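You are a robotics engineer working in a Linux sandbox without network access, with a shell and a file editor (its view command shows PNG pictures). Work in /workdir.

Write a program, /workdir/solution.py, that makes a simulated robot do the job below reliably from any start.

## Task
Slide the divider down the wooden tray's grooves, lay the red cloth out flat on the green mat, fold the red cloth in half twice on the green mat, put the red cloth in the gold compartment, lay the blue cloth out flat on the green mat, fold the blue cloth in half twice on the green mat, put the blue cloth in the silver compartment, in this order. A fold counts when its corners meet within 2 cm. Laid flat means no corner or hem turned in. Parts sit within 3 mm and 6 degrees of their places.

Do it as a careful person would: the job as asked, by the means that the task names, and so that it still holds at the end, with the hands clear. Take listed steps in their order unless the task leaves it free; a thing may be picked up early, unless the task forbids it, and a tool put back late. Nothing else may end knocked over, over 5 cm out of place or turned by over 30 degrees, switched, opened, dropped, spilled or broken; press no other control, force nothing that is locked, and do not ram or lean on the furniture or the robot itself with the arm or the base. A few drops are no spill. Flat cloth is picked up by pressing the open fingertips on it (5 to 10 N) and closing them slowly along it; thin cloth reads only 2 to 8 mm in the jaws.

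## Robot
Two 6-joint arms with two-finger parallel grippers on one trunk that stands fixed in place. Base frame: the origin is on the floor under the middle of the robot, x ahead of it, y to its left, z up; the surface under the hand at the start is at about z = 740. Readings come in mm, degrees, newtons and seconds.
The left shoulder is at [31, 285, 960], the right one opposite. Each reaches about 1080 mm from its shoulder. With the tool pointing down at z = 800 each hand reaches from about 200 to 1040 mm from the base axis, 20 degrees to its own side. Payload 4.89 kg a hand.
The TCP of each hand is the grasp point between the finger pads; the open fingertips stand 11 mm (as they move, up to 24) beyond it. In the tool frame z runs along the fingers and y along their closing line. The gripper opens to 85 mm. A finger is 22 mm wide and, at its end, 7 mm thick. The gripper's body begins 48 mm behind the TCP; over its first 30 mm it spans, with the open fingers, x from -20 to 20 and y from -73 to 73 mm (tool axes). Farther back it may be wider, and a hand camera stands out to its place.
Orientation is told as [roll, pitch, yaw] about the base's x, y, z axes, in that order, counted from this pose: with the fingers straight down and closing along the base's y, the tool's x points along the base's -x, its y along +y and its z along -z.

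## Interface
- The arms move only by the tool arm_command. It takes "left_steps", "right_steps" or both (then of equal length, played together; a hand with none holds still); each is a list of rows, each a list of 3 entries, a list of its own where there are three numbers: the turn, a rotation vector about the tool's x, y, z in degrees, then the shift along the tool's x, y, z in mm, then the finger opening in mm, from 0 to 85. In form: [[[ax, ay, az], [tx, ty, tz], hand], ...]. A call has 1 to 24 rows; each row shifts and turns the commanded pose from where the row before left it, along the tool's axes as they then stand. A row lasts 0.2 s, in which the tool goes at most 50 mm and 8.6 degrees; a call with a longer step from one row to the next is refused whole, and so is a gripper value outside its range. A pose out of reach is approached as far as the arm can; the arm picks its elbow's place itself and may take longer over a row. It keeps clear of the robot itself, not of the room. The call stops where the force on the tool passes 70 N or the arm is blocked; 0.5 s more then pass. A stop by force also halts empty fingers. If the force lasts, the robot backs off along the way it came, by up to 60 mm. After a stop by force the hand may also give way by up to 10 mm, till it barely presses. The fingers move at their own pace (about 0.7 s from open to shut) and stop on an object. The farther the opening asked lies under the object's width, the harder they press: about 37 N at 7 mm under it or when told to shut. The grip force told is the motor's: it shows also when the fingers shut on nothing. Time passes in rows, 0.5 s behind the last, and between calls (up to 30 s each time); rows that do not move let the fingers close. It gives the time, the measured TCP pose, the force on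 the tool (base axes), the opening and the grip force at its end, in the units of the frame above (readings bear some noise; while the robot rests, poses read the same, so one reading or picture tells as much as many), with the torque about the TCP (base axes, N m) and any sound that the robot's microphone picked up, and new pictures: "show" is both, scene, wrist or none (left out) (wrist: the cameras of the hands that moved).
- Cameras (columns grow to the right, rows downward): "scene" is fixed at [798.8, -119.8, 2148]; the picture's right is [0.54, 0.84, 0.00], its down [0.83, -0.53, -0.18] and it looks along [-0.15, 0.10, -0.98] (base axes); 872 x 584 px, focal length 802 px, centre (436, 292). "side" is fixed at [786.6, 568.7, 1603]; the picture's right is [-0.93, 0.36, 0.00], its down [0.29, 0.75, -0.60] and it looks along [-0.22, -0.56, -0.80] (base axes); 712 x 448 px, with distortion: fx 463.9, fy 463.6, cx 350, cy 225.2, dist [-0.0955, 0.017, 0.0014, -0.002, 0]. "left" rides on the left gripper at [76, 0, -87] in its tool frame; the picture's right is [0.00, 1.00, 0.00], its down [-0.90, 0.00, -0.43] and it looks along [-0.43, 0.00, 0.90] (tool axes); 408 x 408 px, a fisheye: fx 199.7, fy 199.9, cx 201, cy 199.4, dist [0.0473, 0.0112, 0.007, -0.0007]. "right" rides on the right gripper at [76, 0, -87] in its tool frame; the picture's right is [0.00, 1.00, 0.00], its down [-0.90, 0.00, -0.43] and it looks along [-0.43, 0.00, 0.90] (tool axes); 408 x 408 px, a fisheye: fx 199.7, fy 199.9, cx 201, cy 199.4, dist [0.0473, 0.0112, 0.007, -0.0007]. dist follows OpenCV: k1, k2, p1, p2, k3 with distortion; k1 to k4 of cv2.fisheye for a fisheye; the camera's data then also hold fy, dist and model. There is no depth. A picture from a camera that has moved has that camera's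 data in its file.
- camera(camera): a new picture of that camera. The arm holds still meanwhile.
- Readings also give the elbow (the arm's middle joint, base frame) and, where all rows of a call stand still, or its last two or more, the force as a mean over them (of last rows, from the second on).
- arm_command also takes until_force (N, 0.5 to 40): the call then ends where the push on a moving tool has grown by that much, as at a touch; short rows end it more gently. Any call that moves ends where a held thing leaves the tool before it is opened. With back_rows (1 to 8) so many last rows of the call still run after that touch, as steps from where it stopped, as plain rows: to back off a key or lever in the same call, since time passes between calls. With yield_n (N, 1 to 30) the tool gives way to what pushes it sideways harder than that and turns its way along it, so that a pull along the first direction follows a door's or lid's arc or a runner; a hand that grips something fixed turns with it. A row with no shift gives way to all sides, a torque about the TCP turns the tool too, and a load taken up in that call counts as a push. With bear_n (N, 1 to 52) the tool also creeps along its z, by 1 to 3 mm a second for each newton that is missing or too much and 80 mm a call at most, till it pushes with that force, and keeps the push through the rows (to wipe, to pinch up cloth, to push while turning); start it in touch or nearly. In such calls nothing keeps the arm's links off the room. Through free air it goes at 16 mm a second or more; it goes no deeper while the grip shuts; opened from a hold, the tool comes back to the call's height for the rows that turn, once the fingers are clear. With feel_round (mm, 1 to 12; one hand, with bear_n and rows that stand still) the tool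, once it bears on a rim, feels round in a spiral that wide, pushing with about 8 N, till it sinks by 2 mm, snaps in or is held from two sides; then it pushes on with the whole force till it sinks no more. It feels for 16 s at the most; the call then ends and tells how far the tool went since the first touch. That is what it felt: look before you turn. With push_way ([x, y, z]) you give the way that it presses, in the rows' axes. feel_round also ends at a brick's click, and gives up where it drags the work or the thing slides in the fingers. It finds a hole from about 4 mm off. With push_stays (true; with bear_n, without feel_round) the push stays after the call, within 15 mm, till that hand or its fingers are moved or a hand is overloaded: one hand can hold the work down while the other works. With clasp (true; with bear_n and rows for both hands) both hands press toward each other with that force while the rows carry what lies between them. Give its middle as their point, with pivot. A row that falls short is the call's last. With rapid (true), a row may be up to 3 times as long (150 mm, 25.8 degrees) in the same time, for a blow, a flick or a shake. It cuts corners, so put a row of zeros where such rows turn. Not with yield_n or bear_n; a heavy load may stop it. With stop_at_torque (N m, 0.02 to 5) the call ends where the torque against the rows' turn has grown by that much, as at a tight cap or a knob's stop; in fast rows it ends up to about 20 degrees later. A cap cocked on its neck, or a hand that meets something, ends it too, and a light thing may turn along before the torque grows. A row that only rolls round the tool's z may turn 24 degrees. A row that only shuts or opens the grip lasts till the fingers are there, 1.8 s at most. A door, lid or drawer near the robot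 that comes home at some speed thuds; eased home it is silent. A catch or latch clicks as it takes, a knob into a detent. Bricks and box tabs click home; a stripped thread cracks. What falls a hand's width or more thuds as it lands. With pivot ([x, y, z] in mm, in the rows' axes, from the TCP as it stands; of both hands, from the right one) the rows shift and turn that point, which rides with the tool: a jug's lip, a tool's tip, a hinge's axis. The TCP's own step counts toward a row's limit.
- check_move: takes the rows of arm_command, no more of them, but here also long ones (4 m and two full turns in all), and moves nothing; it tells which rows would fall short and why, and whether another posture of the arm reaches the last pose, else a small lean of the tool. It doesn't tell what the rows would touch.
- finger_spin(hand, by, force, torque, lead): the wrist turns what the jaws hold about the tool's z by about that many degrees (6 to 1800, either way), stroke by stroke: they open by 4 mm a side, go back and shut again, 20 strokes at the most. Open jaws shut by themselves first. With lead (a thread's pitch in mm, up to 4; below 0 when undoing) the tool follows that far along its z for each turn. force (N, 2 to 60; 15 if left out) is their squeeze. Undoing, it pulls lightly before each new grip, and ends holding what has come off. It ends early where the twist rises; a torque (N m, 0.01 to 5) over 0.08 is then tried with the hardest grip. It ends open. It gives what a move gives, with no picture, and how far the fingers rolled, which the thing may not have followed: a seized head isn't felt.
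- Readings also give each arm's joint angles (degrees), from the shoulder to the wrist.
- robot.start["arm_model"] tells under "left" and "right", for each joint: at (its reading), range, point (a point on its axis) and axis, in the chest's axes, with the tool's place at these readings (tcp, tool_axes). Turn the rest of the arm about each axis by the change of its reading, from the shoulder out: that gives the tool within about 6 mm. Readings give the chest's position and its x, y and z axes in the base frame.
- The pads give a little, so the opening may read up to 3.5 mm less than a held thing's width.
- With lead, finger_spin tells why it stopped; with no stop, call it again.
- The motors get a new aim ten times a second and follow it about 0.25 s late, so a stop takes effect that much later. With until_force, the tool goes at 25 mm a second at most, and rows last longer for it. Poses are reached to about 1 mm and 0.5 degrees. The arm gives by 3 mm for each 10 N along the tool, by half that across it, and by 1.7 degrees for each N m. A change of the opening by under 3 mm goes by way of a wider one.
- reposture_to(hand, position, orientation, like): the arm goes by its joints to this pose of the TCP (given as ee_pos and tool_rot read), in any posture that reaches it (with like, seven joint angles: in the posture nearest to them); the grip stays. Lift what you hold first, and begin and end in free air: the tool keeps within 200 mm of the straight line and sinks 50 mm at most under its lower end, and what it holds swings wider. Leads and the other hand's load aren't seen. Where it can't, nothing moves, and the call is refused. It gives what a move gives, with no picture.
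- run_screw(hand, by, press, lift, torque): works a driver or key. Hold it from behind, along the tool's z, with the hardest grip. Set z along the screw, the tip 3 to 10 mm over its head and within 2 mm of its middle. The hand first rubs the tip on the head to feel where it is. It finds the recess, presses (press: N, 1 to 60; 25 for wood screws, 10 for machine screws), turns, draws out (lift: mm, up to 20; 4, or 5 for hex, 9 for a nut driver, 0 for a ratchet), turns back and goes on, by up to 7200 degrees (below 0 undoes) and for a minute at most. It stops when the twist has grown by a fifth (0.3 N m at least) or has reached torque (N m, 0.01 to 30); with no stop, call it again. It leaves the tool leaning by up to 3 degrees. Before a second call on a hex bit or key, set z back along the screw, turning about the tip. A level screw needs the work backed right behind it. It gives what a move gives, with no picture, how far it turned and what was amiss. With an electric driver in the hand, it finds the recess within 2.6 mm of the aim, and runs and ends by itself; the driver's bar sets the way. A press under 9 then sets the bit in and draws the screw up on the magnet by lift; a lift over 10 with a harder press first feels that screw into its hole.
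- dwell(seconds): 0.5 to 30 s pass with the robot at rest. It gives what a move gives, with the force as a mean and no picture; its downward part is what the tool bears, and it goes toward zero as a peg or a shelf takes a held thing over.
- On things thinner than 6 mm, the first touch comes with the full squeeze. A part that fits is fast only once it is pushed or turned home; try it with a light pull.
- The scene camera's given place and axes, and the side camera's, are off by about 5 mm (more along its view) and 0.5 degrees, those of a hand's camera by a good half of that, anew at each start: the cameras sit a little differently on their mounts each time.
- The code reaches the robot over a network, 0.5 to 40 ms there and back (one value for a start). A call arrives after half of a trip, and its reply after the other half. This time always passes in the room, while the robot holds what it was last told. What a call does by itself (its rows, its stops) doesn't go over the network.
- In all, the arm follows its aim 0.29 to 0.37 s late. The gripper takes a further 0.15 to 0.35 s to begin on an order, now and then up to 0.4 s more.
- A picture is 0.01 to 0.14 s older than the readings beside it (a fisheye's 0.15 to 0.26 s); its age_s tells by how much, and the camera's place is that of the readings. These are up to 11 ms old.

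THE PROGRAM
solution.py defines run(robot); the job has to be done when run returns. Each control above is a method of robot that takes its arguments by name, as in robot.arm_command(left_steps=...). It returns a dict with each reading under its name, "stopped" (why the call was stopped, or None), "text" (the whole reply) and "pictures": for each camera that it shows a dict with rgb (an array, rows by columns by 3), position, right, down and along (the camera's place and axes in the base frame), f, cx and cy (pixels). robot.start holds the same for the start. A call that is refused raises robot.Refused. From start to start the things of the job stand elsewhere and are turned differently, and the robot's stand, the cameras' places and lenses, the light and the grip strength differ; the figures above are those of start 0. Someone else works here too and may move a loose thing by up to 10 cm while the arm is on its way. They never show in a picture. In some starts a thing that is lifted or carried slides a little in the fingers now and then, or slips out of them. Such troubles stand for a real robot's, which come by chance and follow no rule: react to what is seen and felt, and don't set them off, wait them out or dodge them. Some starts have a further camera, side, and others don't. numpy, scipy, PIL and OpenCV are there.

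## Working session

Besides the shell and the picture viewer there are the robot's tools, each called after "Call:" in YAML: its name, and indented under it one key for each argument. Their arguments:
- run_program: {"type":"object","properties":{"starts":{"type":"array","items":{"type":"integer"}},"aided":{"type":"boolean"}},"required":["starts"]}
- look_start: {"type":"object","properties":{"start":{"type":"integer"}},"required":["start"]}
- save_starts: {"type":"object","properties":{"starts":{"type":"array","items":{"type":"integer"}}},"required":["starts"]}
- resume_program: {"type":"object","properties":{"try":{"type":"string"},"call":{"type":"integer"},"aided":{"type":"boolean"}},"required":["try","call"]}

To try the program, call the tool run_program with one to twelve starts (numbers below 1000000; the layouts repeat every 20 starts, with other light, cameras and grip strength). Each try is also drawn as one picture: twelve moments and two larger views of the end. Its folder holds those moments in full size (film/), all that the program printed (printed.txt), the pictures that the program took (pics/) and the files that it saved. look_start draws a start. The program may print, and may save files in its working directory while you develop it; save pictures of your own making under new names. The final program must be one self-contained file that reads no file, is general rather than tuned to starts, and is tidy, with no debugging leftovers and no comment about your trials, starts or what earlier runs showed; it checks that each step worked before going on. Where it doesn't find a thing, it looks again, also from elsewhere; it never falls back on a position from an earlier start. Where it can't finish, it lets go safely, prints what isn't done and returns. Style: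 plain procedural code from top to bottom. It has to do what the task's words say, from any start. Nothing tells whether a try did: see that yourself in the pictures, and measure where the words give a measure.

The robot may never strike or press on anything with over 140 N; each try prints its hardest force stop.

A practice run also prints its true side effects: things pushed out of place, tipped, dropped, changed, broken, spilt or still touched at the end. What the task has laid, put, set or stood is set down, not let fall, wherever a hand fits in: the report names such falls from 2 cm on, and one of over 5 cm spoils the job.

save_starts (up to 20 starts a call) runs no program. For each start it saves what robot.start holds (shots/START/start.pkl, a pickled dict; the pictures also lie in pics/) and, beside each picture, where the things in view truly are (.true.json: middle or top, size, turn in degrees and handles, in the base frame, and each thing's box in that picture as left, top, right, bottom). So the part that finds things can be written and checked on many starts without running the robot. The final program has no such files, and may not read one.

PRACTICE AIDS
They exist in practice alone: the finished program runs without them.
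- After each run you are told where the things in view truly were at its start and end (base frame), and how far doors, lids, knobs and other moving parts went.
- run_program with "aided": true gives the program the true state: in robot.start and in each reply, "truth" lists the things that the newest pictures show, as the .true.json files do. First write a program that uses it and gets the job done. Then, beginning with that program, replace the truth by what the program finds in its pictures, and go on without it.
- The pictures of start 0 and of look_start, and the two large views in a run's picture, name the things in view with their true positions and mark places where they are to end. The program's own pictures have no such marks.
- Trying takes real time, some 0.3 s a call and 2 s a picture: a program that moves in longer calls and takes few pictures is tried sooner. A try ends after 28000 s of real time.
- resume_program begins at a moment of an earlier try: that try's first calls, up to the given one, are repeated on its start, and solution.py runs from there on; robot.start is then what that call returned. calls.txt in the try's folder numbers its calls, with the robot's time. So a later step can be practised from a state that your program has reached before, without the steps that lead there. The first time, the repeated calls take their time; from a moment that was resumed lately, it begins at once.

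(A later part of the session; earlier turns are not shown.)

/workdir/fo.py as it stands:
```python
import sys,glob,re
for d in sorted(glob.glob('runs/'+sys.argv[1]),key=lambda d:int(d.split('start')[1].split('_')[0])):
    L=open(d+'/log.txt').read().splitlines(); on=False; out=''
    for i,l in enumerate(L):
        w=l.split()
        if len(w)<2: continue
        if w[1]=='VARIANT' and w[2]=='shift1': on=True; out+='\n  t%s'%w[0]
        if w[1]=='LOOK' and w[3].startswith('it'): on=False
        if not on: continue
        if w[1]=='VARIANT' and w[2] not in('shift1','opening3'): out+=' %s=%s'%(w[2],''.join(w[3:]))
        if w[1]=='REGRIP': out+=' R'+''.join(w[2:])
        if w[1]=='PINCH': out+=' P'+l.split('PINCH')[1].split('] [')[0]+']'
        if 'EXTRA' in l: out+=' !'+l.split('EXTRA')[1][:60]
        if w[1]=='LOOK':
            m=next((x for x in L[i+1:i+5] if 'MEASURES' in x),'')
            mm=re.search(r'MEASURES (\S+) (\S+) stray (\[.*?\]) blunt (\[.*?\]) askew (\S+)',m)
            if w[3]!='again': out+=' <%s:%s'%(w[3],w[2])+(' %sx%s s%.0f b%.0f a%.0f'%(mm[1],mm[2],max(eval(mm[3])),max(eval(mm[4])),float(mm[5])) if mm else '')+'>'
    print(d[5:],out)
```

```bash
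cd /workdir; sed -n '/^def fold_again/,/^def compartment/p' src/b_cloth_024.py; grep -n "def bare" -A16 src/b_cloth_024.py; python3 fo.py '024_*' | cut -c1-250; python3 pv.py 300 6 160 'once' '026_*' '025_*'
```

```text
def fold_again(outline):
    """Halves the strip. The left hand leans, so that the corners of its fingertips bear on the lower layer."""
    opening = 42
    edge, crease, along = strip_middle(outline, opening)
    spots, _ = side_by_side(edge - along * 13, crease + along * 13, (30, 6))
    if not pinch(spots, opening):
        return iron_out(HANDS, opening)
    save(snap('left'), 'pinched')  #dbg
    fold(spots, opening, 0, state['mat'])


def compartment(side):
598:def bare_lower_layer(outline):
599-    """Slides the strip's top layer back from the open edge, so that the fingers can bear on the lower one."""
600-    opening = 42
601-    edge, crease, along = strip_middle(outline, opening)
602-    closeup(edge, 45, 25, 30, 'plain')  #dbg
603-    spots, _ = side_by_side(edge - along * 24, crease + along * 14, (30, 10))
604-    if touch(spots, opening, 4):
605-        move({'left': [shifted('left', -along * variant('bare', 9, 14))], 'right': [shifted('right')]},
606-             step=4, rest=1, bear_n=4)
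607-        lift_off(HANDS)
608-    closeup(edge, 45, 25, 30, 'bared')  #dbg
609-
610-
611-def fold_again(outline):
612-    """Halves the strip. The left hand leans, so that the corners of its fingertips bear on the lower layer."""
613-    opening = 42
614-    edge, crease, along = strip_middle(outline, opening)
024_start12 
  t244.1 P [1.8, 2.1] <once:14 133.8x256.0 s3 b6 a2> P [1.7, 2.5]
024_start13 
  t250.9 P [2.2, 2.1] <once:14 126.2x259.2 s9 b9 a5> bare=9 <bared:15 125.4x257.4 s9 b9 a4> P [1.9, 2.4] <after:16 131.0x135.7 s11 b12 a3> P [1.9]
024_start14 
  t439.4 P [1.8, 2.0] <once:22 125.5x256.6 s8 b10 a1> bare=9 <bared:23 124.4x256.7 s9 b10 a3> P [2.5, 1.6] <after:24 130.3x133.9 s12 b14 a4> P [2.0]
024_start15 
  t175.3 P [1.5, 1.9] <once:10 125.2x254.3 s2 b2 a1> bare=9 <bared:11 122.6x254.2 s2 b2 a1> P [1.8, 1.7] <after:12 130.9x134.6 s13 b17 a1> P [2.2]
024_start16 
  t566.9 P [1.5, 1.7] <once:24 123.4x254.4 s4 b6 a2> bare=9 <bared:25 120.2x254.3 s3 b4 a2> P [2.5, 2.1] <after:26 126.0x132.7 s8 b9 a4> P [2.4, 1.9] <stowed:28 124.4x129.4 s9 b9 a3>
024_start17 
  t110.3 P [2.0, 1.9] <once:6 126.6x255.5 s2 b3 a1> bare=9 <bared:7 123.4x255.2 s3 b4 a1> P [1.6, 2.4] <after:8 129.5x135.4 s12 b15 a9> P [1.8]
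024_start18 
  t260.8 P [1.9, 1.9] <once:14 123.7x254.0 s2 b5 a2> bare=14 <bared:15 122.9x254.0 s2 b6 a4> P [1.1, 2.3] <after:16 131.2x135.5 s13 b16 a4> P [0.0]
024_start19 
  t112.5 P [1.6, 1.6] <once:6 124.3x253.9 s2 b3 a3> bare=9 <bared:7 123.5x253.7 s2 b3 a3> P [2.5, 1.5] <after:8 127.8x130.2 s6 b9 a4> P [6.7, 4.0] <stowed:10 123.2x125.9 s5 b10 a16>
024_start20 
  t182.7 P [2.2, 1.6] <once:9 126.0x256.8 s3 b6 a1> bare=9 <bared:10 124.6x256.4 s4 b7 a0> P [1.9, 1.5] <after:11 127.1x130.2 s9 b14 a4> P [1.6]
024_start21 
  t167.9 P [1.5, 1.6] <once:9 124.3x252.5 s4 b6 a2> bare=14 <bared:10 122.6x252.9 s3 b4 a2> P [2.3, 2.7] <after:11 125.6x134.7 s7 b9 a4> P [8.9, 1.9] <stowed:13 134.6x141.6 s20 b22 a35>
  t548.2 P [1.6, 2.0] <once:29 126.3x259.2 s3 b5 a1> bare=14 <bared:30 122.1x259.1 s3 b3 a1> P [2.3, 1.9] <after:31 128.4x134.2 s5 b7 a3> P [2.5, 2.5] <stowed:33 124.5x127.1 s5 b6 a2>
024_start22 
  t280.2 P [2.1, 1.9] <once:15 121.9x255.3 s8 b6 a2> P [3.4, 1.9]
  t511.0 P [2.0, 2.0] <once:22 124.8x256.6 s5 b6 a1> bare=9 <bared:23 124.3x256.1 s5 b7 a3> P [2.9, 2.4] <after:24 128.2x130.1 s8 b11 a3> P [2.8, 2.8] <stowed:26 123.6x127.1 s10 b12 a3>
024_start23 
  t152.8 P [2.1, 2.2] <once:8 127.3x261.2 s6 b7 a8> P [1.7, 0.1] P [1.8]
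  t252.4 P [1.8, 2.0] <once:12 124.0x257.7 s6 b8 a4> bare=14 <bared:13 121.4x256.5 s8 b10 a3> P [2.4, 2.0] <after:14 125.5x133.4 s5 b8 a6> P [2.9, 2.9] <stowed:16 124.2x126.2 s4 b6 a9>
  t560.4 P [2.2, 1.9] <once:24 128.4x257.3 s3 b5 a5> bare=9 <bared:25 126.2x256.5 s2 b4 a6> P [7.7, 1.6] <after:26 141.0x143.2 s18 b19 a42> P [0.6]
```

View /workdir/pics/a.png

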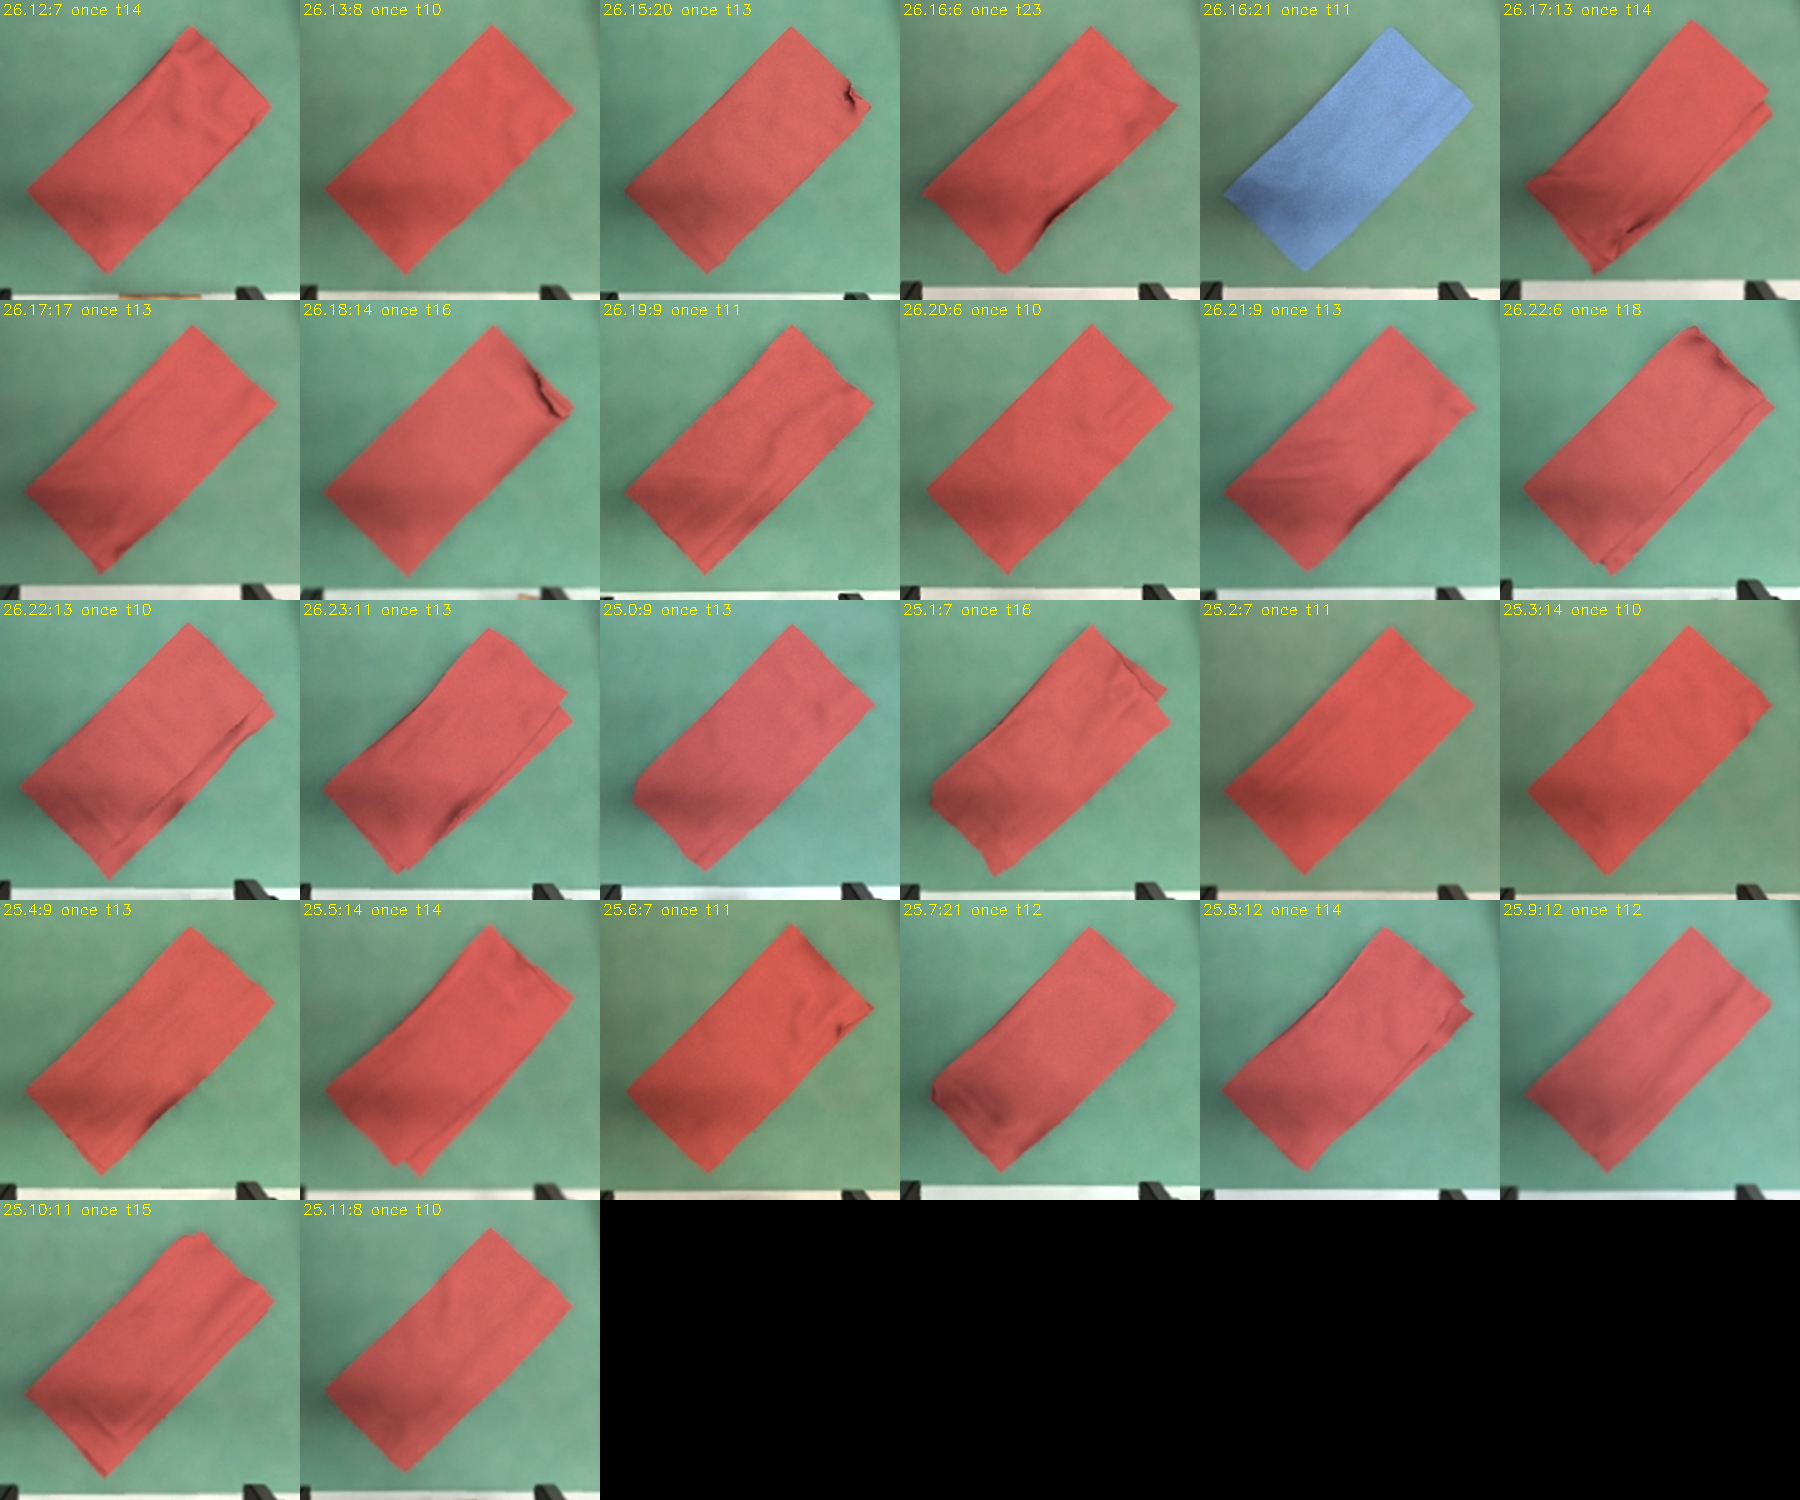

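```bash
cd /workdir; cat tr.py | head -20; python3 tr.py 300 6 026_start22:6-16 026_start17:13-15 025_start1:7-9 025_start5:14-16 024_start12:14-16;  sed -n '/LOOK 6 once/,/LOOK 7/p' runs/026_start22/log.txt | cut -c1-230
```

```text
import sys,pickle,cv2,numpy as np,glob,re
exec(open('solution.py').read().split('def get_ready')[0])
# tr.py size cols run_start:lo-hi ... : looks with the following pinches drawn
def log(*a): pass
state['z']=741.0
size,cols=int(sys.argv[1]),int(sys.argv[2]); ims=[]; HALF=165
for a in sys.argv[3:]:
    r,ns=a.split(':'); ns=[n for p in ns.split(',') for n in range(int(p.split('-')[0]),int(p.split('-')[-1])+1)]
    L=open(f'runs/{r}/log.txt').read().splitlines(); P={}; n=0; K={}
    for i,l in enumerate(L):
        w=l.split()
        if len(w)<2: continue
        if w[1]=='LOOK': n=int(w[2])
        if w[1] in('SMOOTH','ROUND','UNROLL','FLICK','FLIP'): K[n]=w[1].lower()
        if w[1]=='MOMENT': prev=L[i-1]
        if w[1]=='PINCH' and '[' in l:
            for (h,p,rr,fo,op),o in zip(re.findall(r'\| (\w) e\[.*?\] p(\[.*?\]) r(\[.*?\]) f(\[.*?\]) o([\d.-]+)',prev),eval(re.search(r'\[.*?\]',l)[0])):
                P.setdefault(n,[]).append((np.array(eval(p)),Rotation.from_euler('xyz',eval(rr),degrees=True).as_matrix()@FINGERS_DOWN,float(op),o))
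    for n in ns:
        try: d=pickle.load(open(f'runs/{r}/v{n:02d}.pkl','rb'))
 172.7 LOOK 6 once area 34109.5 box [259.6, 137.2] mid [636.3, 38.5] top 759.0
 172.7 MEASURES 133.3 256.6 stray [4.0, 4.5, 1.3, 1.6] blunt [6.8, 4.0, 5.0, 1.5] askew 2.3 sides [258.3, 137.7, 254.9, 129.0]
 172.7 MEASURES 133.3 256.6 stray [4.0, 4.5, 1.3, 1.6] blunt [6.8, 4.0, 5.0, 1.5] askew 2.3 sides [258.3, 137.7, 254.9, 129.0]
 177.9 move 20 real 4 | l e[1, 1, -1] p[582.0, 144.3, 809.7] r[0, 0, -44] f[0, 0, -1] o27.9 g0 | r e[-1, 0, -4] p[744.3, -13.6, 806.6] r[0, 0, 137] f[0, 1, 0] o27.9 g0
 179.0 move 2 real 4 | l e[-1, 0, -1] p[580.0, 143.1, 767.9] r[0, 0, -44] f[0, 1, 0] o27.9 g0 | r e[-1, 0, 1] p[744.9, -12.9, 769.9] r[0, 0, 137] f[0, 0, 1] o27.9 g0
 180.1 move 2 real 4 | l e[-1, 0, -3] p[580.3, 143.1, 766.7] r[0, 0, -44] f[-1, 1, 9] o27.9 g1 | r e[0, 0, -2] p[745.1, -12.8, 766.8] r[0, 0, 137] f[0, 0, 6] o27.9 g0
 180.1 MOMENT [[[-0.05, 0.14, -0.03], [-1.4, 1.4, 8.7]], [[-0.1, 0.08, 0.01], [-0.5, -0.3, 5.7]]]
 187.4 move 7 real 43 | l e[0, 0, 0] p[580.0, 142.8, 767.2] r[0, 0, -44] f[-1, 0, 7] o4.8 g2 | r e[0, 0, 0] p[745.3, -13.2, 767.2] r[0, 0, 137] f[1, -2, 7] o4.8 g3
 188.8 move 4 real 9 | l e[0, 2, -2] p[579.5, 144.3, 767.7] r[0, 0, -43] f[-1, 0, 1] o1.5 g22 | r e[0, 0, -3] p[745.0, -13.0, 767.3] r[0, 0, 137] f[0, 0, 3] o4.0 g2
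 189.9 move 2 real 6 | r e[0, 0, -3] p[745.0, -13.0, 767.3] r[0, 0, 137] f[1, 1, 2] o4.0 g2
 195.8 move 2 real 29 | r e[0, 0, -3] p[745.1, -13.0, 767.3] r[0, 0, 137] f[-1, 0, 3] o4.0 g2
 195.8 SQUEEZE 4.5 [[4.0, 2.3]] [[4.0, 2.2]]
 196.9 move 2 real 6 | r e[0, 0, -3] p[745.3, -12.7, 767.5] r[0, 0, 137] f[0, 0, 2] o6.4 g0
 198.4 move 2 real 8 | r e[0, 1, -3] p[745.6, -12.6, 767.4] r[0, 0, 137] f[0, 0, 3] o2.5 g21
 198.4 SQUEEZE 6 [[4.0, 2.2]] [[2.5, 21.1]]
 198.4 PINCH [1.5, 2.5] [22, 21]
 201.3 move 11 real 17 | l e[1, 1, -2] p[532.6, 126.0, 1006.6] r[0, 0, -90] f[-1, 0, 0] o1.5 g21 | r e[-2, 1, -2] p[530.0, -100.4, 1005.9] r[0, 0, 90] f[0, 0, 0] o2.5 g21
 205.5 move 17 real 22 | l e[0, 2, -3] p[754.0, 127.2, 786.4] r[0, 0, -90] f[-1, 0, 0] o1.5 g22 | r e[1, 0, -3] p[754.7, -101.6, 786.5] r[0, 0, 90] f[0, 0, -1] o2.5 g21
 206.8 move 3 real 9 | l e[-1, 2, -3] p[736.9, 126.3, 767.8] r[0, 0, -90] f[1, 0, 1] o1.5 g22 | r e[1, 1, -4] p[738.9, -100.4, 767.4] r[0, 0, 90] f[1, 0, 2] o2.5 g21
 207.8 move 2 real 6 | l e[-1, 1, -4] p[737.3, 126.1, 767.1] r[0, 0, -90] f[-2, 0, 5] o1.5 g22 | r e[1, 1, -4] p[739.1, -100.3, 767.2] r[0, 0, 90] f[0, 0, 4] o2.5 g21
 210.2 move 8 real 10 | l e[-1, 0, -1] p[756.4, 126.3, 766.4] r[0, 0, -90] f[-1, -1, 3] o28.5 g1 | r e[-1, 0, 0] p[758.1, -100.1, 767.0] r[0, 0, 90] f[-1, 1, 4] o28.3 g1
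 212.2 move 3 real 5 | l e[-1, 1, -2] p[755.0, 126.9, 864.4] r[0, 0, -90] f[0, 0, 0] o85.1 g0 | r e[1, -1, -2] p[759.2, -101.0, 864.5] r[0, 0, 90] f[-1, 1, 0] o85.2 g0
 215.4 move 13 real 2 | r e[0, 0, -2] p[666.8, 12.0, 933.0] r[0, 0, 0] f[0, 1, 0] o85.2 g0 | l e[1, 0, -3] p[521.3, 419.9, 997.0] r[0, 0, -45] f[1, 0, 1] o85.1 g0
 215.4 LOOK 7 it0 area 34412.3 box [252.9, 186.4] mid [679.0, 10.6] top 773.0
```

View /workdir/pics/a.png

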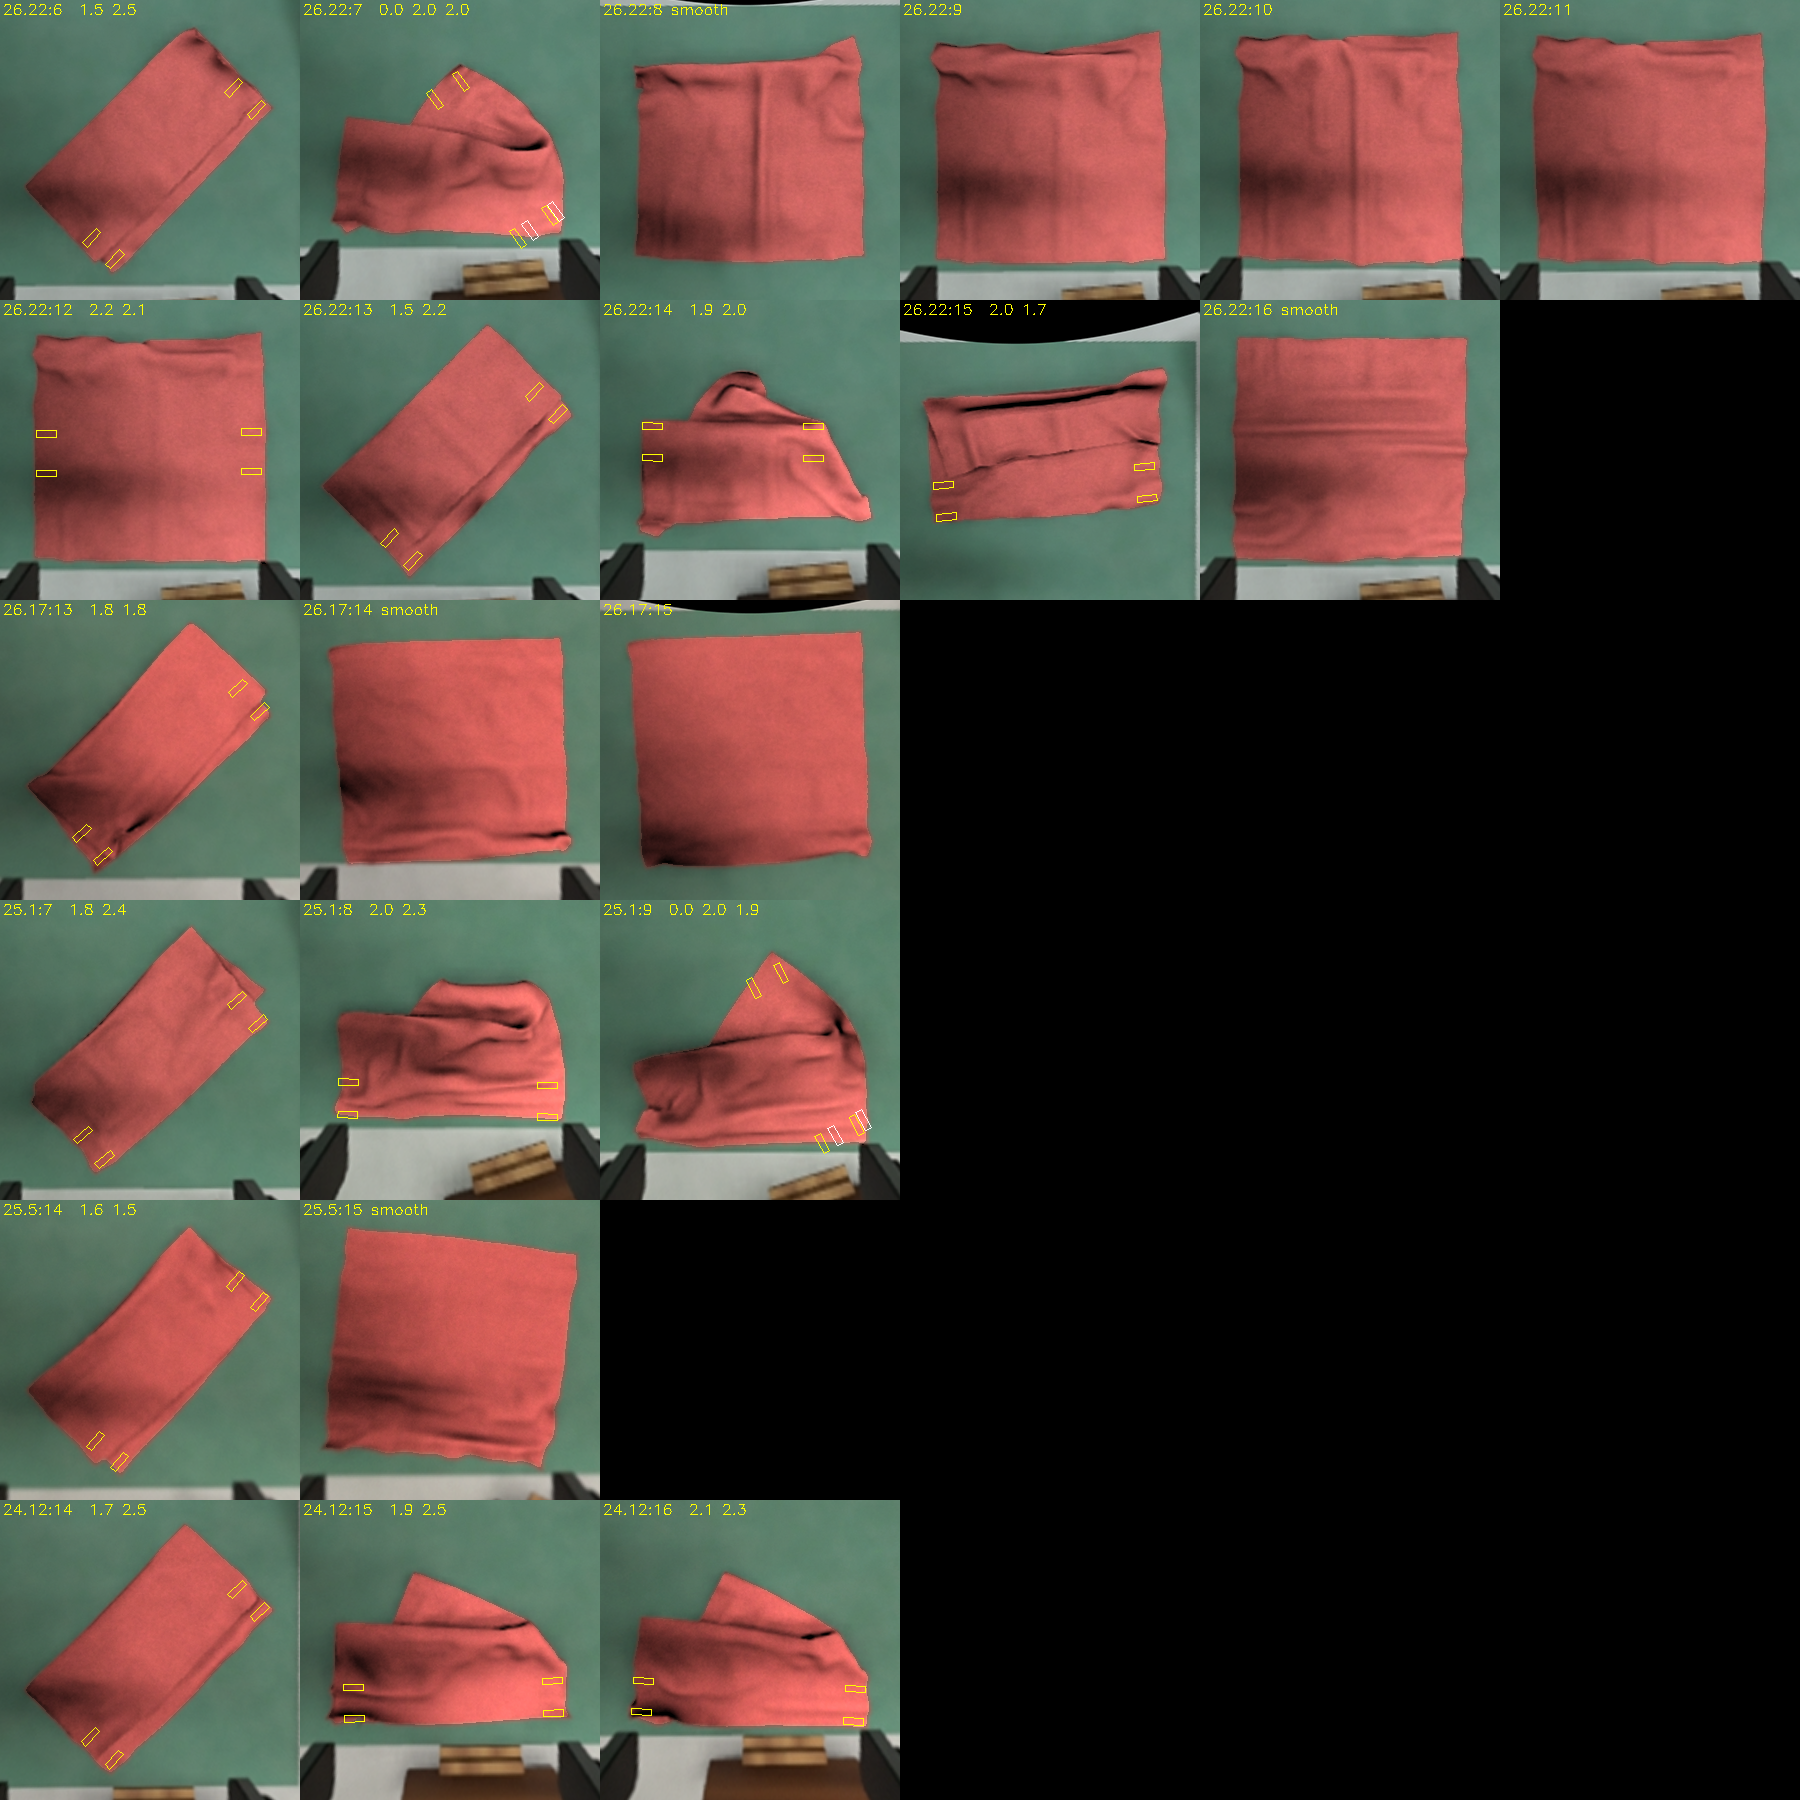

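```bash
cd /workdir; for d in runs/024_* runs/025_* runs/026_*; do grep -A1 ' once ' $d/log.txt | grep MEASURES | sed "s|^|${d:5} |" | sed 's/MEASURES//' | cut -c1-170; done; echo; for d in runs/025_* runs/026_*; do grep -A1 -E ' (again|stowed) ' $d/log.txt | grep -E 'MEASURES|LOOK' | awk '/LOOK/{t=$3" "$4} /MEASURES/{print "'${d:5}'", t, $0}' | sed 's/MEASURES//' | cut -c1-170; done
```

```text
024_start12  295.1  133.8 256.0 stray [2.0, 1.5, 2.8, 2.4] blunt [3.4, 1.6, 5.5, 3.4] askew 1.9 sides [255.9, 132.9, 256.1, 134.8]
024_start13  282.2  126.2 259.2 stray [2.3, 8.8, 3.9, 1.0] blunt [0.3, 2.5, 8.9, 4.4] askew 5.0 sides [257.5, 126.7, 260.8, 125.8]
024_start14  465.5  125.5 256.6 stray [8.3, 1.1, 2.1, 0.8] blunt [2.6, 9.6, 1.6, 4.0] askew 1.1 sides [259.0, 124.7, 254.2, 126.4]
024_start15  199.9  125.2 254.3 stray [1.7, 0.7, 1.7, 2.3] blunt [1.8, 0.8, 2.3, 2.0] askew 0.624 sides [253.2, 124.0, 255.5, 126.4]
024_start16  592.7  123.4 254.4 stray [4.0, 2.5, 2.9, 1.0] blunt [0.4, 0.7, 6.4, 5.5] askew 1.9 sides [250.4, 123.7, 258.5, 123.1]
024_start17  140.6  126.6 255.5 stray [1.0, 1.2, 1.5, 0.5] blunt [0.1, 2.6, 1.1, 2.2] askew 0.897 sides [254.6, 126.5, 256.4, 126.7]
024_start18  291.9  123.7 254.0 stray [2.3, 1.4, 2.3, 0.6] blunt [1.5, 5.4, 5.4, 3.0] askew 2.2 sides [250.7, 123.8, 257.2, 123.8]
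024_start19  142.5  124.3 253.9 stray [1.4, 1.3, 1.8, 1.8] blunt [0.9, 0.8, 3.0, 1.5] askew 2.9 sides [252.9, 124.0, 254.9, 124.6]
024_start20  208.9  126.0 256.8 stray [2.6, 0.9, 1.8, 0.6] blunt [3.1, 6.2, 0.5, 1.5] askew 1.3 sides [258.0, 126.8, 255.6, 125.3]
024_start21  207.4  124.3 252.5 stray [3.4, 1.6, 3.5, 1.0] blunt [0.8, 1.8, 3.6, 5.8] askew 2.3 sides [251.0, 121.9, 254.0, 126.7]
024_start21  574.5  126.3 259.2 stray [0.9, 1.9, 3.1, 1.4] blunt [2.4, 1.1, 3.0, 5.0] askew 0.781 sides [257.9, 127.2, 260.4, 125.4]
024_start22  312.9  121.9 255.3 stray [8.3, 1.4, 3.9, 1.2] blunt [2.4, 0.6, 1.8, 5.8] askew 1.7 sides [252.6, 114.5, 258.2, 129.5]
024_start22  544.8  124.8 256.6 stray [1.9, 5.2, 0.9, 1.4] blunt [1.8, 6.2, 4.3, 5.3] askew 1.3 sides [258.0, 122.7, 255.3, 126.8]
024_start23  183.8  127.3 261.2 stray [3.8, 1.3, 1.4, 6.4] blunt [5.6, 5.9, 1.9, 7.0] askew 8.1 sides [261.5, 118.8, 261.1, 135.9]
024_start23  288.4  124.0 257.7 stray [5.9, 0.9, 1.2, 1.0] blunt [3.4, 7.7, 2.7, 0.2] askew 3.7 sides [257.7, 122.3, 257.7, 125.7]
024_start23  591.4  128.4 257.3 stray [0.9, 1.2, 2.8, 1.1] blunt [2.6, 1.7, 5.0, 3.6] askew 4.9 sides [257.6, 129.2, 256.9, 127.6]
025_start0  187.3  124.4 256.2 stray [7.6, 2.5, 2.7, 1.1] blunt [2.3, 8.7, 5.3, 2.2] askew 2.8 sides [255.0, 122.6, 257.3, 126.2]
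025_start1  212.2  126.9 259.7 stray [6.1, 4.7, 4.6, 10.7] blunt [4.6, 7.6, 4.7, 11.2] askew 4.5 sides [262.4, 119.0, 257.2, 134.9]
025_start10  242.8  122.2 258.7 stray [7.7, 1.9, 1.5, 2.4] blunt [8.4, 0.7, 2.1, 3.7] askew 0.925 sides [252.9, 124.3, 264.5, 120.3]
025_start11  202.8  124.1 255.4 stray [1.4, 0.8, 2.8, 1.7] blunt [1.8, 2.5, 4.3, 4.8] askew 4.3 sides [253.1, 123.8, 257.7, 124.5]
025_start2  201.9  125.2 255.2 stray [2.8, 1.0, 2.0, 1.9] blunt [0.4, 0.3, 2.6, 2.8] askew 0.858 sides [252.1, 124.8, 258.3, 125.6]
025_start3  258.3  125.6 254.0 stray [1.7, 1.2, 2.4, 1.9] blunt [1.4, 1.0, 2.6, 4.6] askew 1.5 sides [250.4, 125.6, 257.6, 125.7]
025_start4  185.7  123.0 258.6 stray [1.6, 1.7, 3.1, 1.7] blunt [2.3, 0.6, 2.2, 5.7] askew 0.676 sides [251.7, 120.9, 265.6, 125.5]
025_start5  284.4  127.5 257.2 stray [4.6, 6.3, 3.0, 1.8] blunt [1.7, 4.3, 6.5, 4.4] askew 6.9 sides [255.4, 134.1, 259.2, 121.0]
025_start6  167.7  125.0 254.5 stray [1.4, 1.3, 1.6, 1.0] blunt [0.9, 2.7, 3.9, 0.3] askew 4.0 sides [255.9, 125.0, 253.1, 125.1]
025_start7  357.4  125.0 257.4 stray [4.4, 1.1, 3.3, 1.4] blunt [1.4, 6.8, 4.7, 5.3] askew 4.0 sides [252.8, 121.4, 262.1, 128.9]
025_start8  227.3  126.7 255.4 stray [4.3, 1.4, 2.7, 6.6] blunt [4.4, 1.2, 2.6, 7.8] askew 8.3 sides [255.2, 122.2, 255.7, 131.1]
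025_start9  264.2  121.7 253.2 stray [2.2, 2.3, 1.7, 1.4] blunt [1.8, 1.3, 2.3, 3.4] askew 1.6 sides [253.2, 121.7, 253.2, 121.7]
026_start12  161.3  123.3 254.1 stray [2.7, 1.0, 1.5, 1.3] blunt [1.1, 2.2, 1.9, 4.6] askew 0.57 sides [253.5, 124.1, 254.8, 122.4]
026_start13  190.3  126.7 254.8 stray [1.5, 0.4, 1.6, 1.3] blunt [2.7, 1.4, 1.9, 1.5] askew 3.5 sides [255.1, 126.0, 254.6, 127.4]
026_start15  360.7  126.3 254.4 stray [1.3, 1.1, 3.8, 1.9] blunt [2.5, 0.6, 3.4, 5.4] askew 1.5 sides [254.6, 126.7, 254.1, 125.9]
026_start16  134.0  123.3 254.3 stray [2.0, 2.7, 3.8, 2.7] blunt [0.93, 0.407, 0.309, 0.471] askew 3.4 sides [253.2, 122.0, 255.4, 124.6]
026_start16  469.0  125.8 257.6 stray [2.0, 1.6, 2.9, 1.6] blunt [0.6, 0.2, 5.3, 4.8] askew 3.8 sides [255.0, 125.1, 260.1, 126.5]
026_start17  288.7  127.1 262.5 stray [6.4, 1.6, 3.0, 8.5] blunt [5.8, 1.6, 3.9, 11.3] askew 13.2 sides [259.3, 118.3, 266.0, 136.0]
026_start17  373.4  124.2 258.6 stray [1.4, 1.8, 2.2, 0.9] blunt [2.3, 0.4, 3.2, 2.8] askew 0.581 sides [254.9, 122.6, 262.2, 125.9]
026_start18  277.7  125.4 256.0 stray [0.4, 0.8, 2.2, 1.5] blunt [2.3, 2.0, 1.0, 1.5] askew 0.826 sides [257.4, 126.2, 254.7, 124.6]
026_start19  201.2  124.3 255.0 stray [1.8, 1.4, 2.7, 2.2] blunt [1.1, 0.3, 2.9, 3.5] askew 3.5 sides [253.5, 124.6, 256.6, 124.0]
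026_start20  137.6  125.7 254.6 stray [0.8, 1.2, 1.9, 1.0] blunt [1.5, 2.3, 2.2, 1.8] askew 3.5 sides [254.3, 126.4, 254.9, 125.0]
026_start21  213.0  124.4 254.7 stray [1.8, 1.2, 1.6, 0.7] blunt [1.8, 0.3, 3.8, 1.1] askew 3.0 sides [254.7, 124.2, 254.7, 124.6]
026_start22  172.7  133.3 256.6 stray [4.0, 4.5, 1.3, 1.6] blunt [6.8, 4.0, 5.0, 1.5] askew 2.3 sides [258.3, 137.7, 254.9, 129.0]
026_start22  340.5  136.2 255.0 stray [1.3, 1.9, 2.7, 2.9] blunt [3.6, 0.6, 1.7, 4.0] askew 3.1 sides [256.2, 138.9, 253.9, 133.5]
026_start23  239.5  128.1 258.7 stray [3.6, 1.6, 4.1, 8.2] blunt [6.9, 1.3, 5.6, 9.2] askew 7.2 sides [257.0, 123.1, 260.4, 133.1]

025_start0 11 again  224.5  125.4 129.4 stray [1.2, 4.1, 6.5, 2.3] blunt [3.2, 6.1, 8.1, 5.5] askew 2.6 sides [125.2, 127.3, 133.5, 123.7]
025_start0 12 stowed  261.9  124.6 127.6 stray [4.5, 0.9, 0.0, 1.8] blunt [5.9, 6.1, 2.2, 1.3] askew 3.2 sides [134.1, 125.1, 121.1, 124.4]
025_start10 13 again  285.9  125.3 127.2 stray [1.4, 0.9, 2.3, 1.3] blunt [2.4, 0.1, 0.7, 1.1] askew 3.3 sides [129.5, 124.4, 125.0, 126.3]
025_start10 14 stowed  322.4  127.1 130.8 stray [1.2, 12.8, 3.7, 6.9] blunt [0.7, 2.5, 13.0, 4.7] askew 3.3 sides [128.2, 127.8, 126.0, 133.8]
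025_start11 10 again  236.7  123.3 132.9 stray [1.1, 3.0, 5.5, 2.1] blunt [3.0, 0.8, 7.6, 3.2] askew 1.7 sides [125.9, 124.9, 139.8, 122.1]
025_start11 11 stowed  278.5  127.5 131.3 stray [1.2, 1.1, 12.2, 0.8] blunt [0.6, 1.7, 13.0, 14.1] askew 9.2 sides [117.4, 125.9, 145.3, 130.6]
025_start2 9 again  236.3  132.9 133.6 stray [4.0, 12.6, 3.6, 12.3] blunt [5.0, 5.2, 12.1, 14.0] askew 0.232 sides [130.1, 132.1, 137.1, 133.7]
025_start2 10 stowed  273.1  136.5 137.6 stray [5.0, 18.6, 15.1, 1.3] blunt [1.0, 23.3, 7.0, 15.1] askew 55.3 sides [156.4, 149.4, 116.7, 128.1]
025_start3 16 again  292.8  128.0 131.1 stray [2.0, 0.9, 1.4, 11.8] blunt [6.2, 1.1, 2.8, 12.8] askew 4.7 sides [125.7, 123.9, 136.7, 132.4]
025_start3 17 stowed  329.8  127.8 128.5 stray [2.1, 2.2, 2.8, 5.4] blunt [6.6, 1.1, 2.2, 6.4] askew 5.9 sides [124.9, 126.0, 132.1, 129.8]
025_start4 11 again  230.0  129.0 139.2 stray [2.5, 3.7, 16.2, 1.0] blunt [2.2, 2.8, 6.0, 14.3] askew 14.3 sides [123.1, 138.3, 155.7, 121.5]
025_start4 12 stowed  269.0  136.8 143.1 stray [1.8, 1.6, 3.2, 28.6] blunt [30.4, 3.3, 1.4, 15.2] askew 36.3 sides [156.1, 120.7, 120.6, 166.8]
025_start6 9 again  244.4  135.9 137.7 stray [2.0, 1.7, 0.8, 16.2] blunt [18.6, 1.6, 1.2, 11.1] askew 21.4 sides [137.8, 124.1, 135.4, 151.3]
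025_start6 10 stowed  282.8  131.4 133.5 stray [5.4, 2.7, 8.4, 17.5] blunt [27.2, 5.9, 3.4, 7.4] askew 42.5 sides [162.3, 123.4, 104.8, 145.0]
025_start7 23 again  398.2  128.7 129.8 stray [3.9, 3.7, 5.1, 4.5] blunt [8.4, 1.0, 6.0, 7.5] askew 1.8 sides [134.2, 124.2, 123.5, 135.6]
025_start7 24 stowed  450.4  127.3 136.9 stray [3.3, 13.9, 1.4, 1.6] blunt [3.9, 15.2, 10.8, 2.1] askew 12.0 sides [141.4, 132.3, 132.5, 122.4]
025_start8 14 again  274.7  130.5 134.3 stray [2.7, 5.1, 10.9, 2.0] blunt [5.3, 3.7, 7.4, 11.7] askew 1.0 sides [128.3, 138.0, 140.8, 123.2]
025_start8 15 stowed  327.4  128.0 135.0 stray [1.2, 6.5, 12.5, 2.2] blunt [3.2, 1.0, 9.8, 12.4] askew 9.0 sides [128.2, 135.5, 142.2, 120.8]
025_start9 14 again  305.0  121.2 129.1 stray [1.0, 1.2, 4.0, 2.4] blunt [2.2, 2.6, 6.6, 2.4] askew 9.1 sides [131.8, 120.1, 126.5, 122.4]
025_start9 15 stowed  341.3  125.4 125.5 stray [1.0, 1.4, 3.5, 1.9] blunt [4.5, 1.4, 6.4, 4.3] askew 6.2 sides [120.1, 129.4, 131.0, 121.6]
026_start12 9 again  205.9  121.4 145.9 stray [2.2, 5.0, 17.3, 3.9] blunt [2.5, 1.4, 12.7, 20.5] askew 16.7 sides [128.7, 110.7, 163.9, 134.5]
026_start12 10 stowed  242.2  131.6 137.3 stray [1.7, 2.6, 2.8, 24.3] blunt [16.1, 1.6, 0.7, 25.1] askew 40.8 sides [116.3, 119.8, 148.7, 156.0]
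026_start13 10 again  233.1  127.4 137.2 stray [2.4, 20.5, 3.0, 2.6] blunt [5.7, 18.1, 13.8, 4.2] askew 15.5 sides [138.2, 153.0, 118.4, 121.9]
026_start13 11 stowed  270.3  128.6 136.9 stray [4.4, 3.9, 17.3, 8.1] blunt [6.9, 4.8, 9.3, 15.9] askew 14.5 sides [125.2, 132.5, 148.7, 125.7]
026_start15 22 again  401.1  135.5 137.0 stray [2.6, 3.3, 18.2, 1.5] blunt [1.8, 2.7, 15.2, 16.6] askew 20.5 sides [118.0, 141.3, 156.1, 132.2]
026_start15 23 stowed  432.7  122.6 147.8 stray [1.9, 4.8, 27.0, 2.8] blunt [0.6, 1.9, 19.6, 27.9] askew 28.3 sides [123.4, 113.3, 172.7, 136.3]
026_start16 8 again  174.2  128.7 134.2 stray [7.3, 1.7, 1.2, 9.1] blunt [14.4, 2.1, 1.7, 1.4] askew 3.7 sides [141.9, 121.5, 126.9, 136.3]
026_start16 9 stowed  207.2  127.1 128.1 stray [1.5, 1.2, 2.5, 9.1] blunt [10.4, 1.1, 3.1, 1.8] askew 1.0 sides [128.2, 124.2, 128.1, 130.0]
026_start16 23 again  508.8  133.3 133.9 stray [2.1, 2.6, 2.1, 12.7] blunt [7.9, 1.9, 3.0, 13.7] askew 12.9 sides [130.8, 127.5, 136.1, 140.5]
026_start16 24 stowed  541.2  131.3 131.9 stray [1.4, 2.3, 6.4, 8.7] blunt [7.2, 1.0, 3.5, 12.3] askew 17.1 sides [129.0, 132.7, 134.9, 130.0]
026_start17 19 again  399.1  122.9 131.7 stray [8.0, 3.8, 6.0, 2.7] blunt [12.1, 3.6, 7.3, 4.7] askew 2.6 sides [129.1, 124.9, 134.4, 120.9]
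026_start17 20 stowed  433.9  117.7 147.4 stray [2.6, 5.0, 14.1, 2.6] blunt [6.1, 1.9, 18.3, 14.5] askew 1.8 sides [122.3, 117.2, 172.7, 123.5]
026_start18 16 again  321.1  132.6 134.7 stray [2.6, 2.1, 3.5, 13.1] blunt [12.4, 1.7, 3.4, 9.7] askew 4.4 sides [124.4, 126.0, 145.2, 140.0]
026_start18 17 stowed  364.4  123.9 132.9 stray [3.5, 1.1, 12.8, 2.0] blunt [1.3, 1.2, 6.2, 12.3] askew 10.2 sides [125.0, 133.8, 141.4, 114.5]
026_start19 11 again  258.9  126.6 140.9 stray [6.5, 1.5, 6.8, 4.6] blunt [6.7, 2.6, 7.1, 5.1] askew 6.4 sides [141.8, 130.8, 140.1, 122.4]
026_start19 12 stowed  292.0  125.4 132.5 stray [1.8, 1.5, 11.7, 7.2] blunt [1.5, 0.6, 9.0, 8.6] askew 7.1 sides [123.9, 129.9, 141.1, 121.4]
026_start20 8 again  176.2  136.0 137.0 stray [4.3, 1.3, 1.2, 19.5] blunt [16.3, 0.4, 3.0, 20.6] askew 16.9 sides [137.0, 120.0, 138.8, 152.0]
026_start20 9 again  198.7  136.5 139.3 stray [2.5, 1.3, 1.1, 20.7] blunt [26.2, 0.8, 3.2, 17.9] askew 28.9 sides [140.4, 116.7, 136.4, 162.0]
026_start20 10 again  220.8  140.5 141.8 stray [14.3, 2.3, 1.4, 17.2] blunt [34.6, 3.3, 3.1, 7.3] askew 44.1 sides [159.9, 123.6, 125.1, 158.7]
026_start20 11 again  265.2  137.4 138.1 stray [4.8, 3.1, 1.9, 22.8] blunt [26.5, 3.2, 4.1, 15.0] askew 34.3 sides [143.9, 117.4, 134.0, 158.8]
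026_start20 12 stowed  296.6  135.3 152.9 stray [2.7, 11.5, 17.5, 11.3] blunt [8.2, 12.4, 5.2, 38.8] askew 79.3 sides [156.2, 98.4, 159.9, 173.7]
026_start21 11 again  250.0  126.0 128.2 stray [0.8, 2.8, 1.7, 1.4] blunt [2.1, 1.0, 2.9, 1.4] askew 6.8 sides [128.7, 126.3, 127.7, 125.6]
026_start21 12 stowed  287.1  125.0 126.0 stray [0.9, 4.3, 2.7, 3.9] blunt [1.0, 1.1, 4.8, 5.3] askew 2.9 sides [121.7, 124.2, 128.4, 127.9]
026_start23 13 again  267.4  142.0 149.5 stray [6.0, 20.4, 2.3, 2.0] blunt [7.3, 38.8, 1.5, 0.8] askew 84.4 sides [193.9, 177.7, 107.1, 114.5]
026_start23 14 stowed  303.3  128.1 145.5 stray [4.5, 25.1, 17.1, 2.8] blunt [5.1, 36.5, 9.8, 4.1] askew 64.6 sides [168.9, 144.5, 122.5, 114.6]
```

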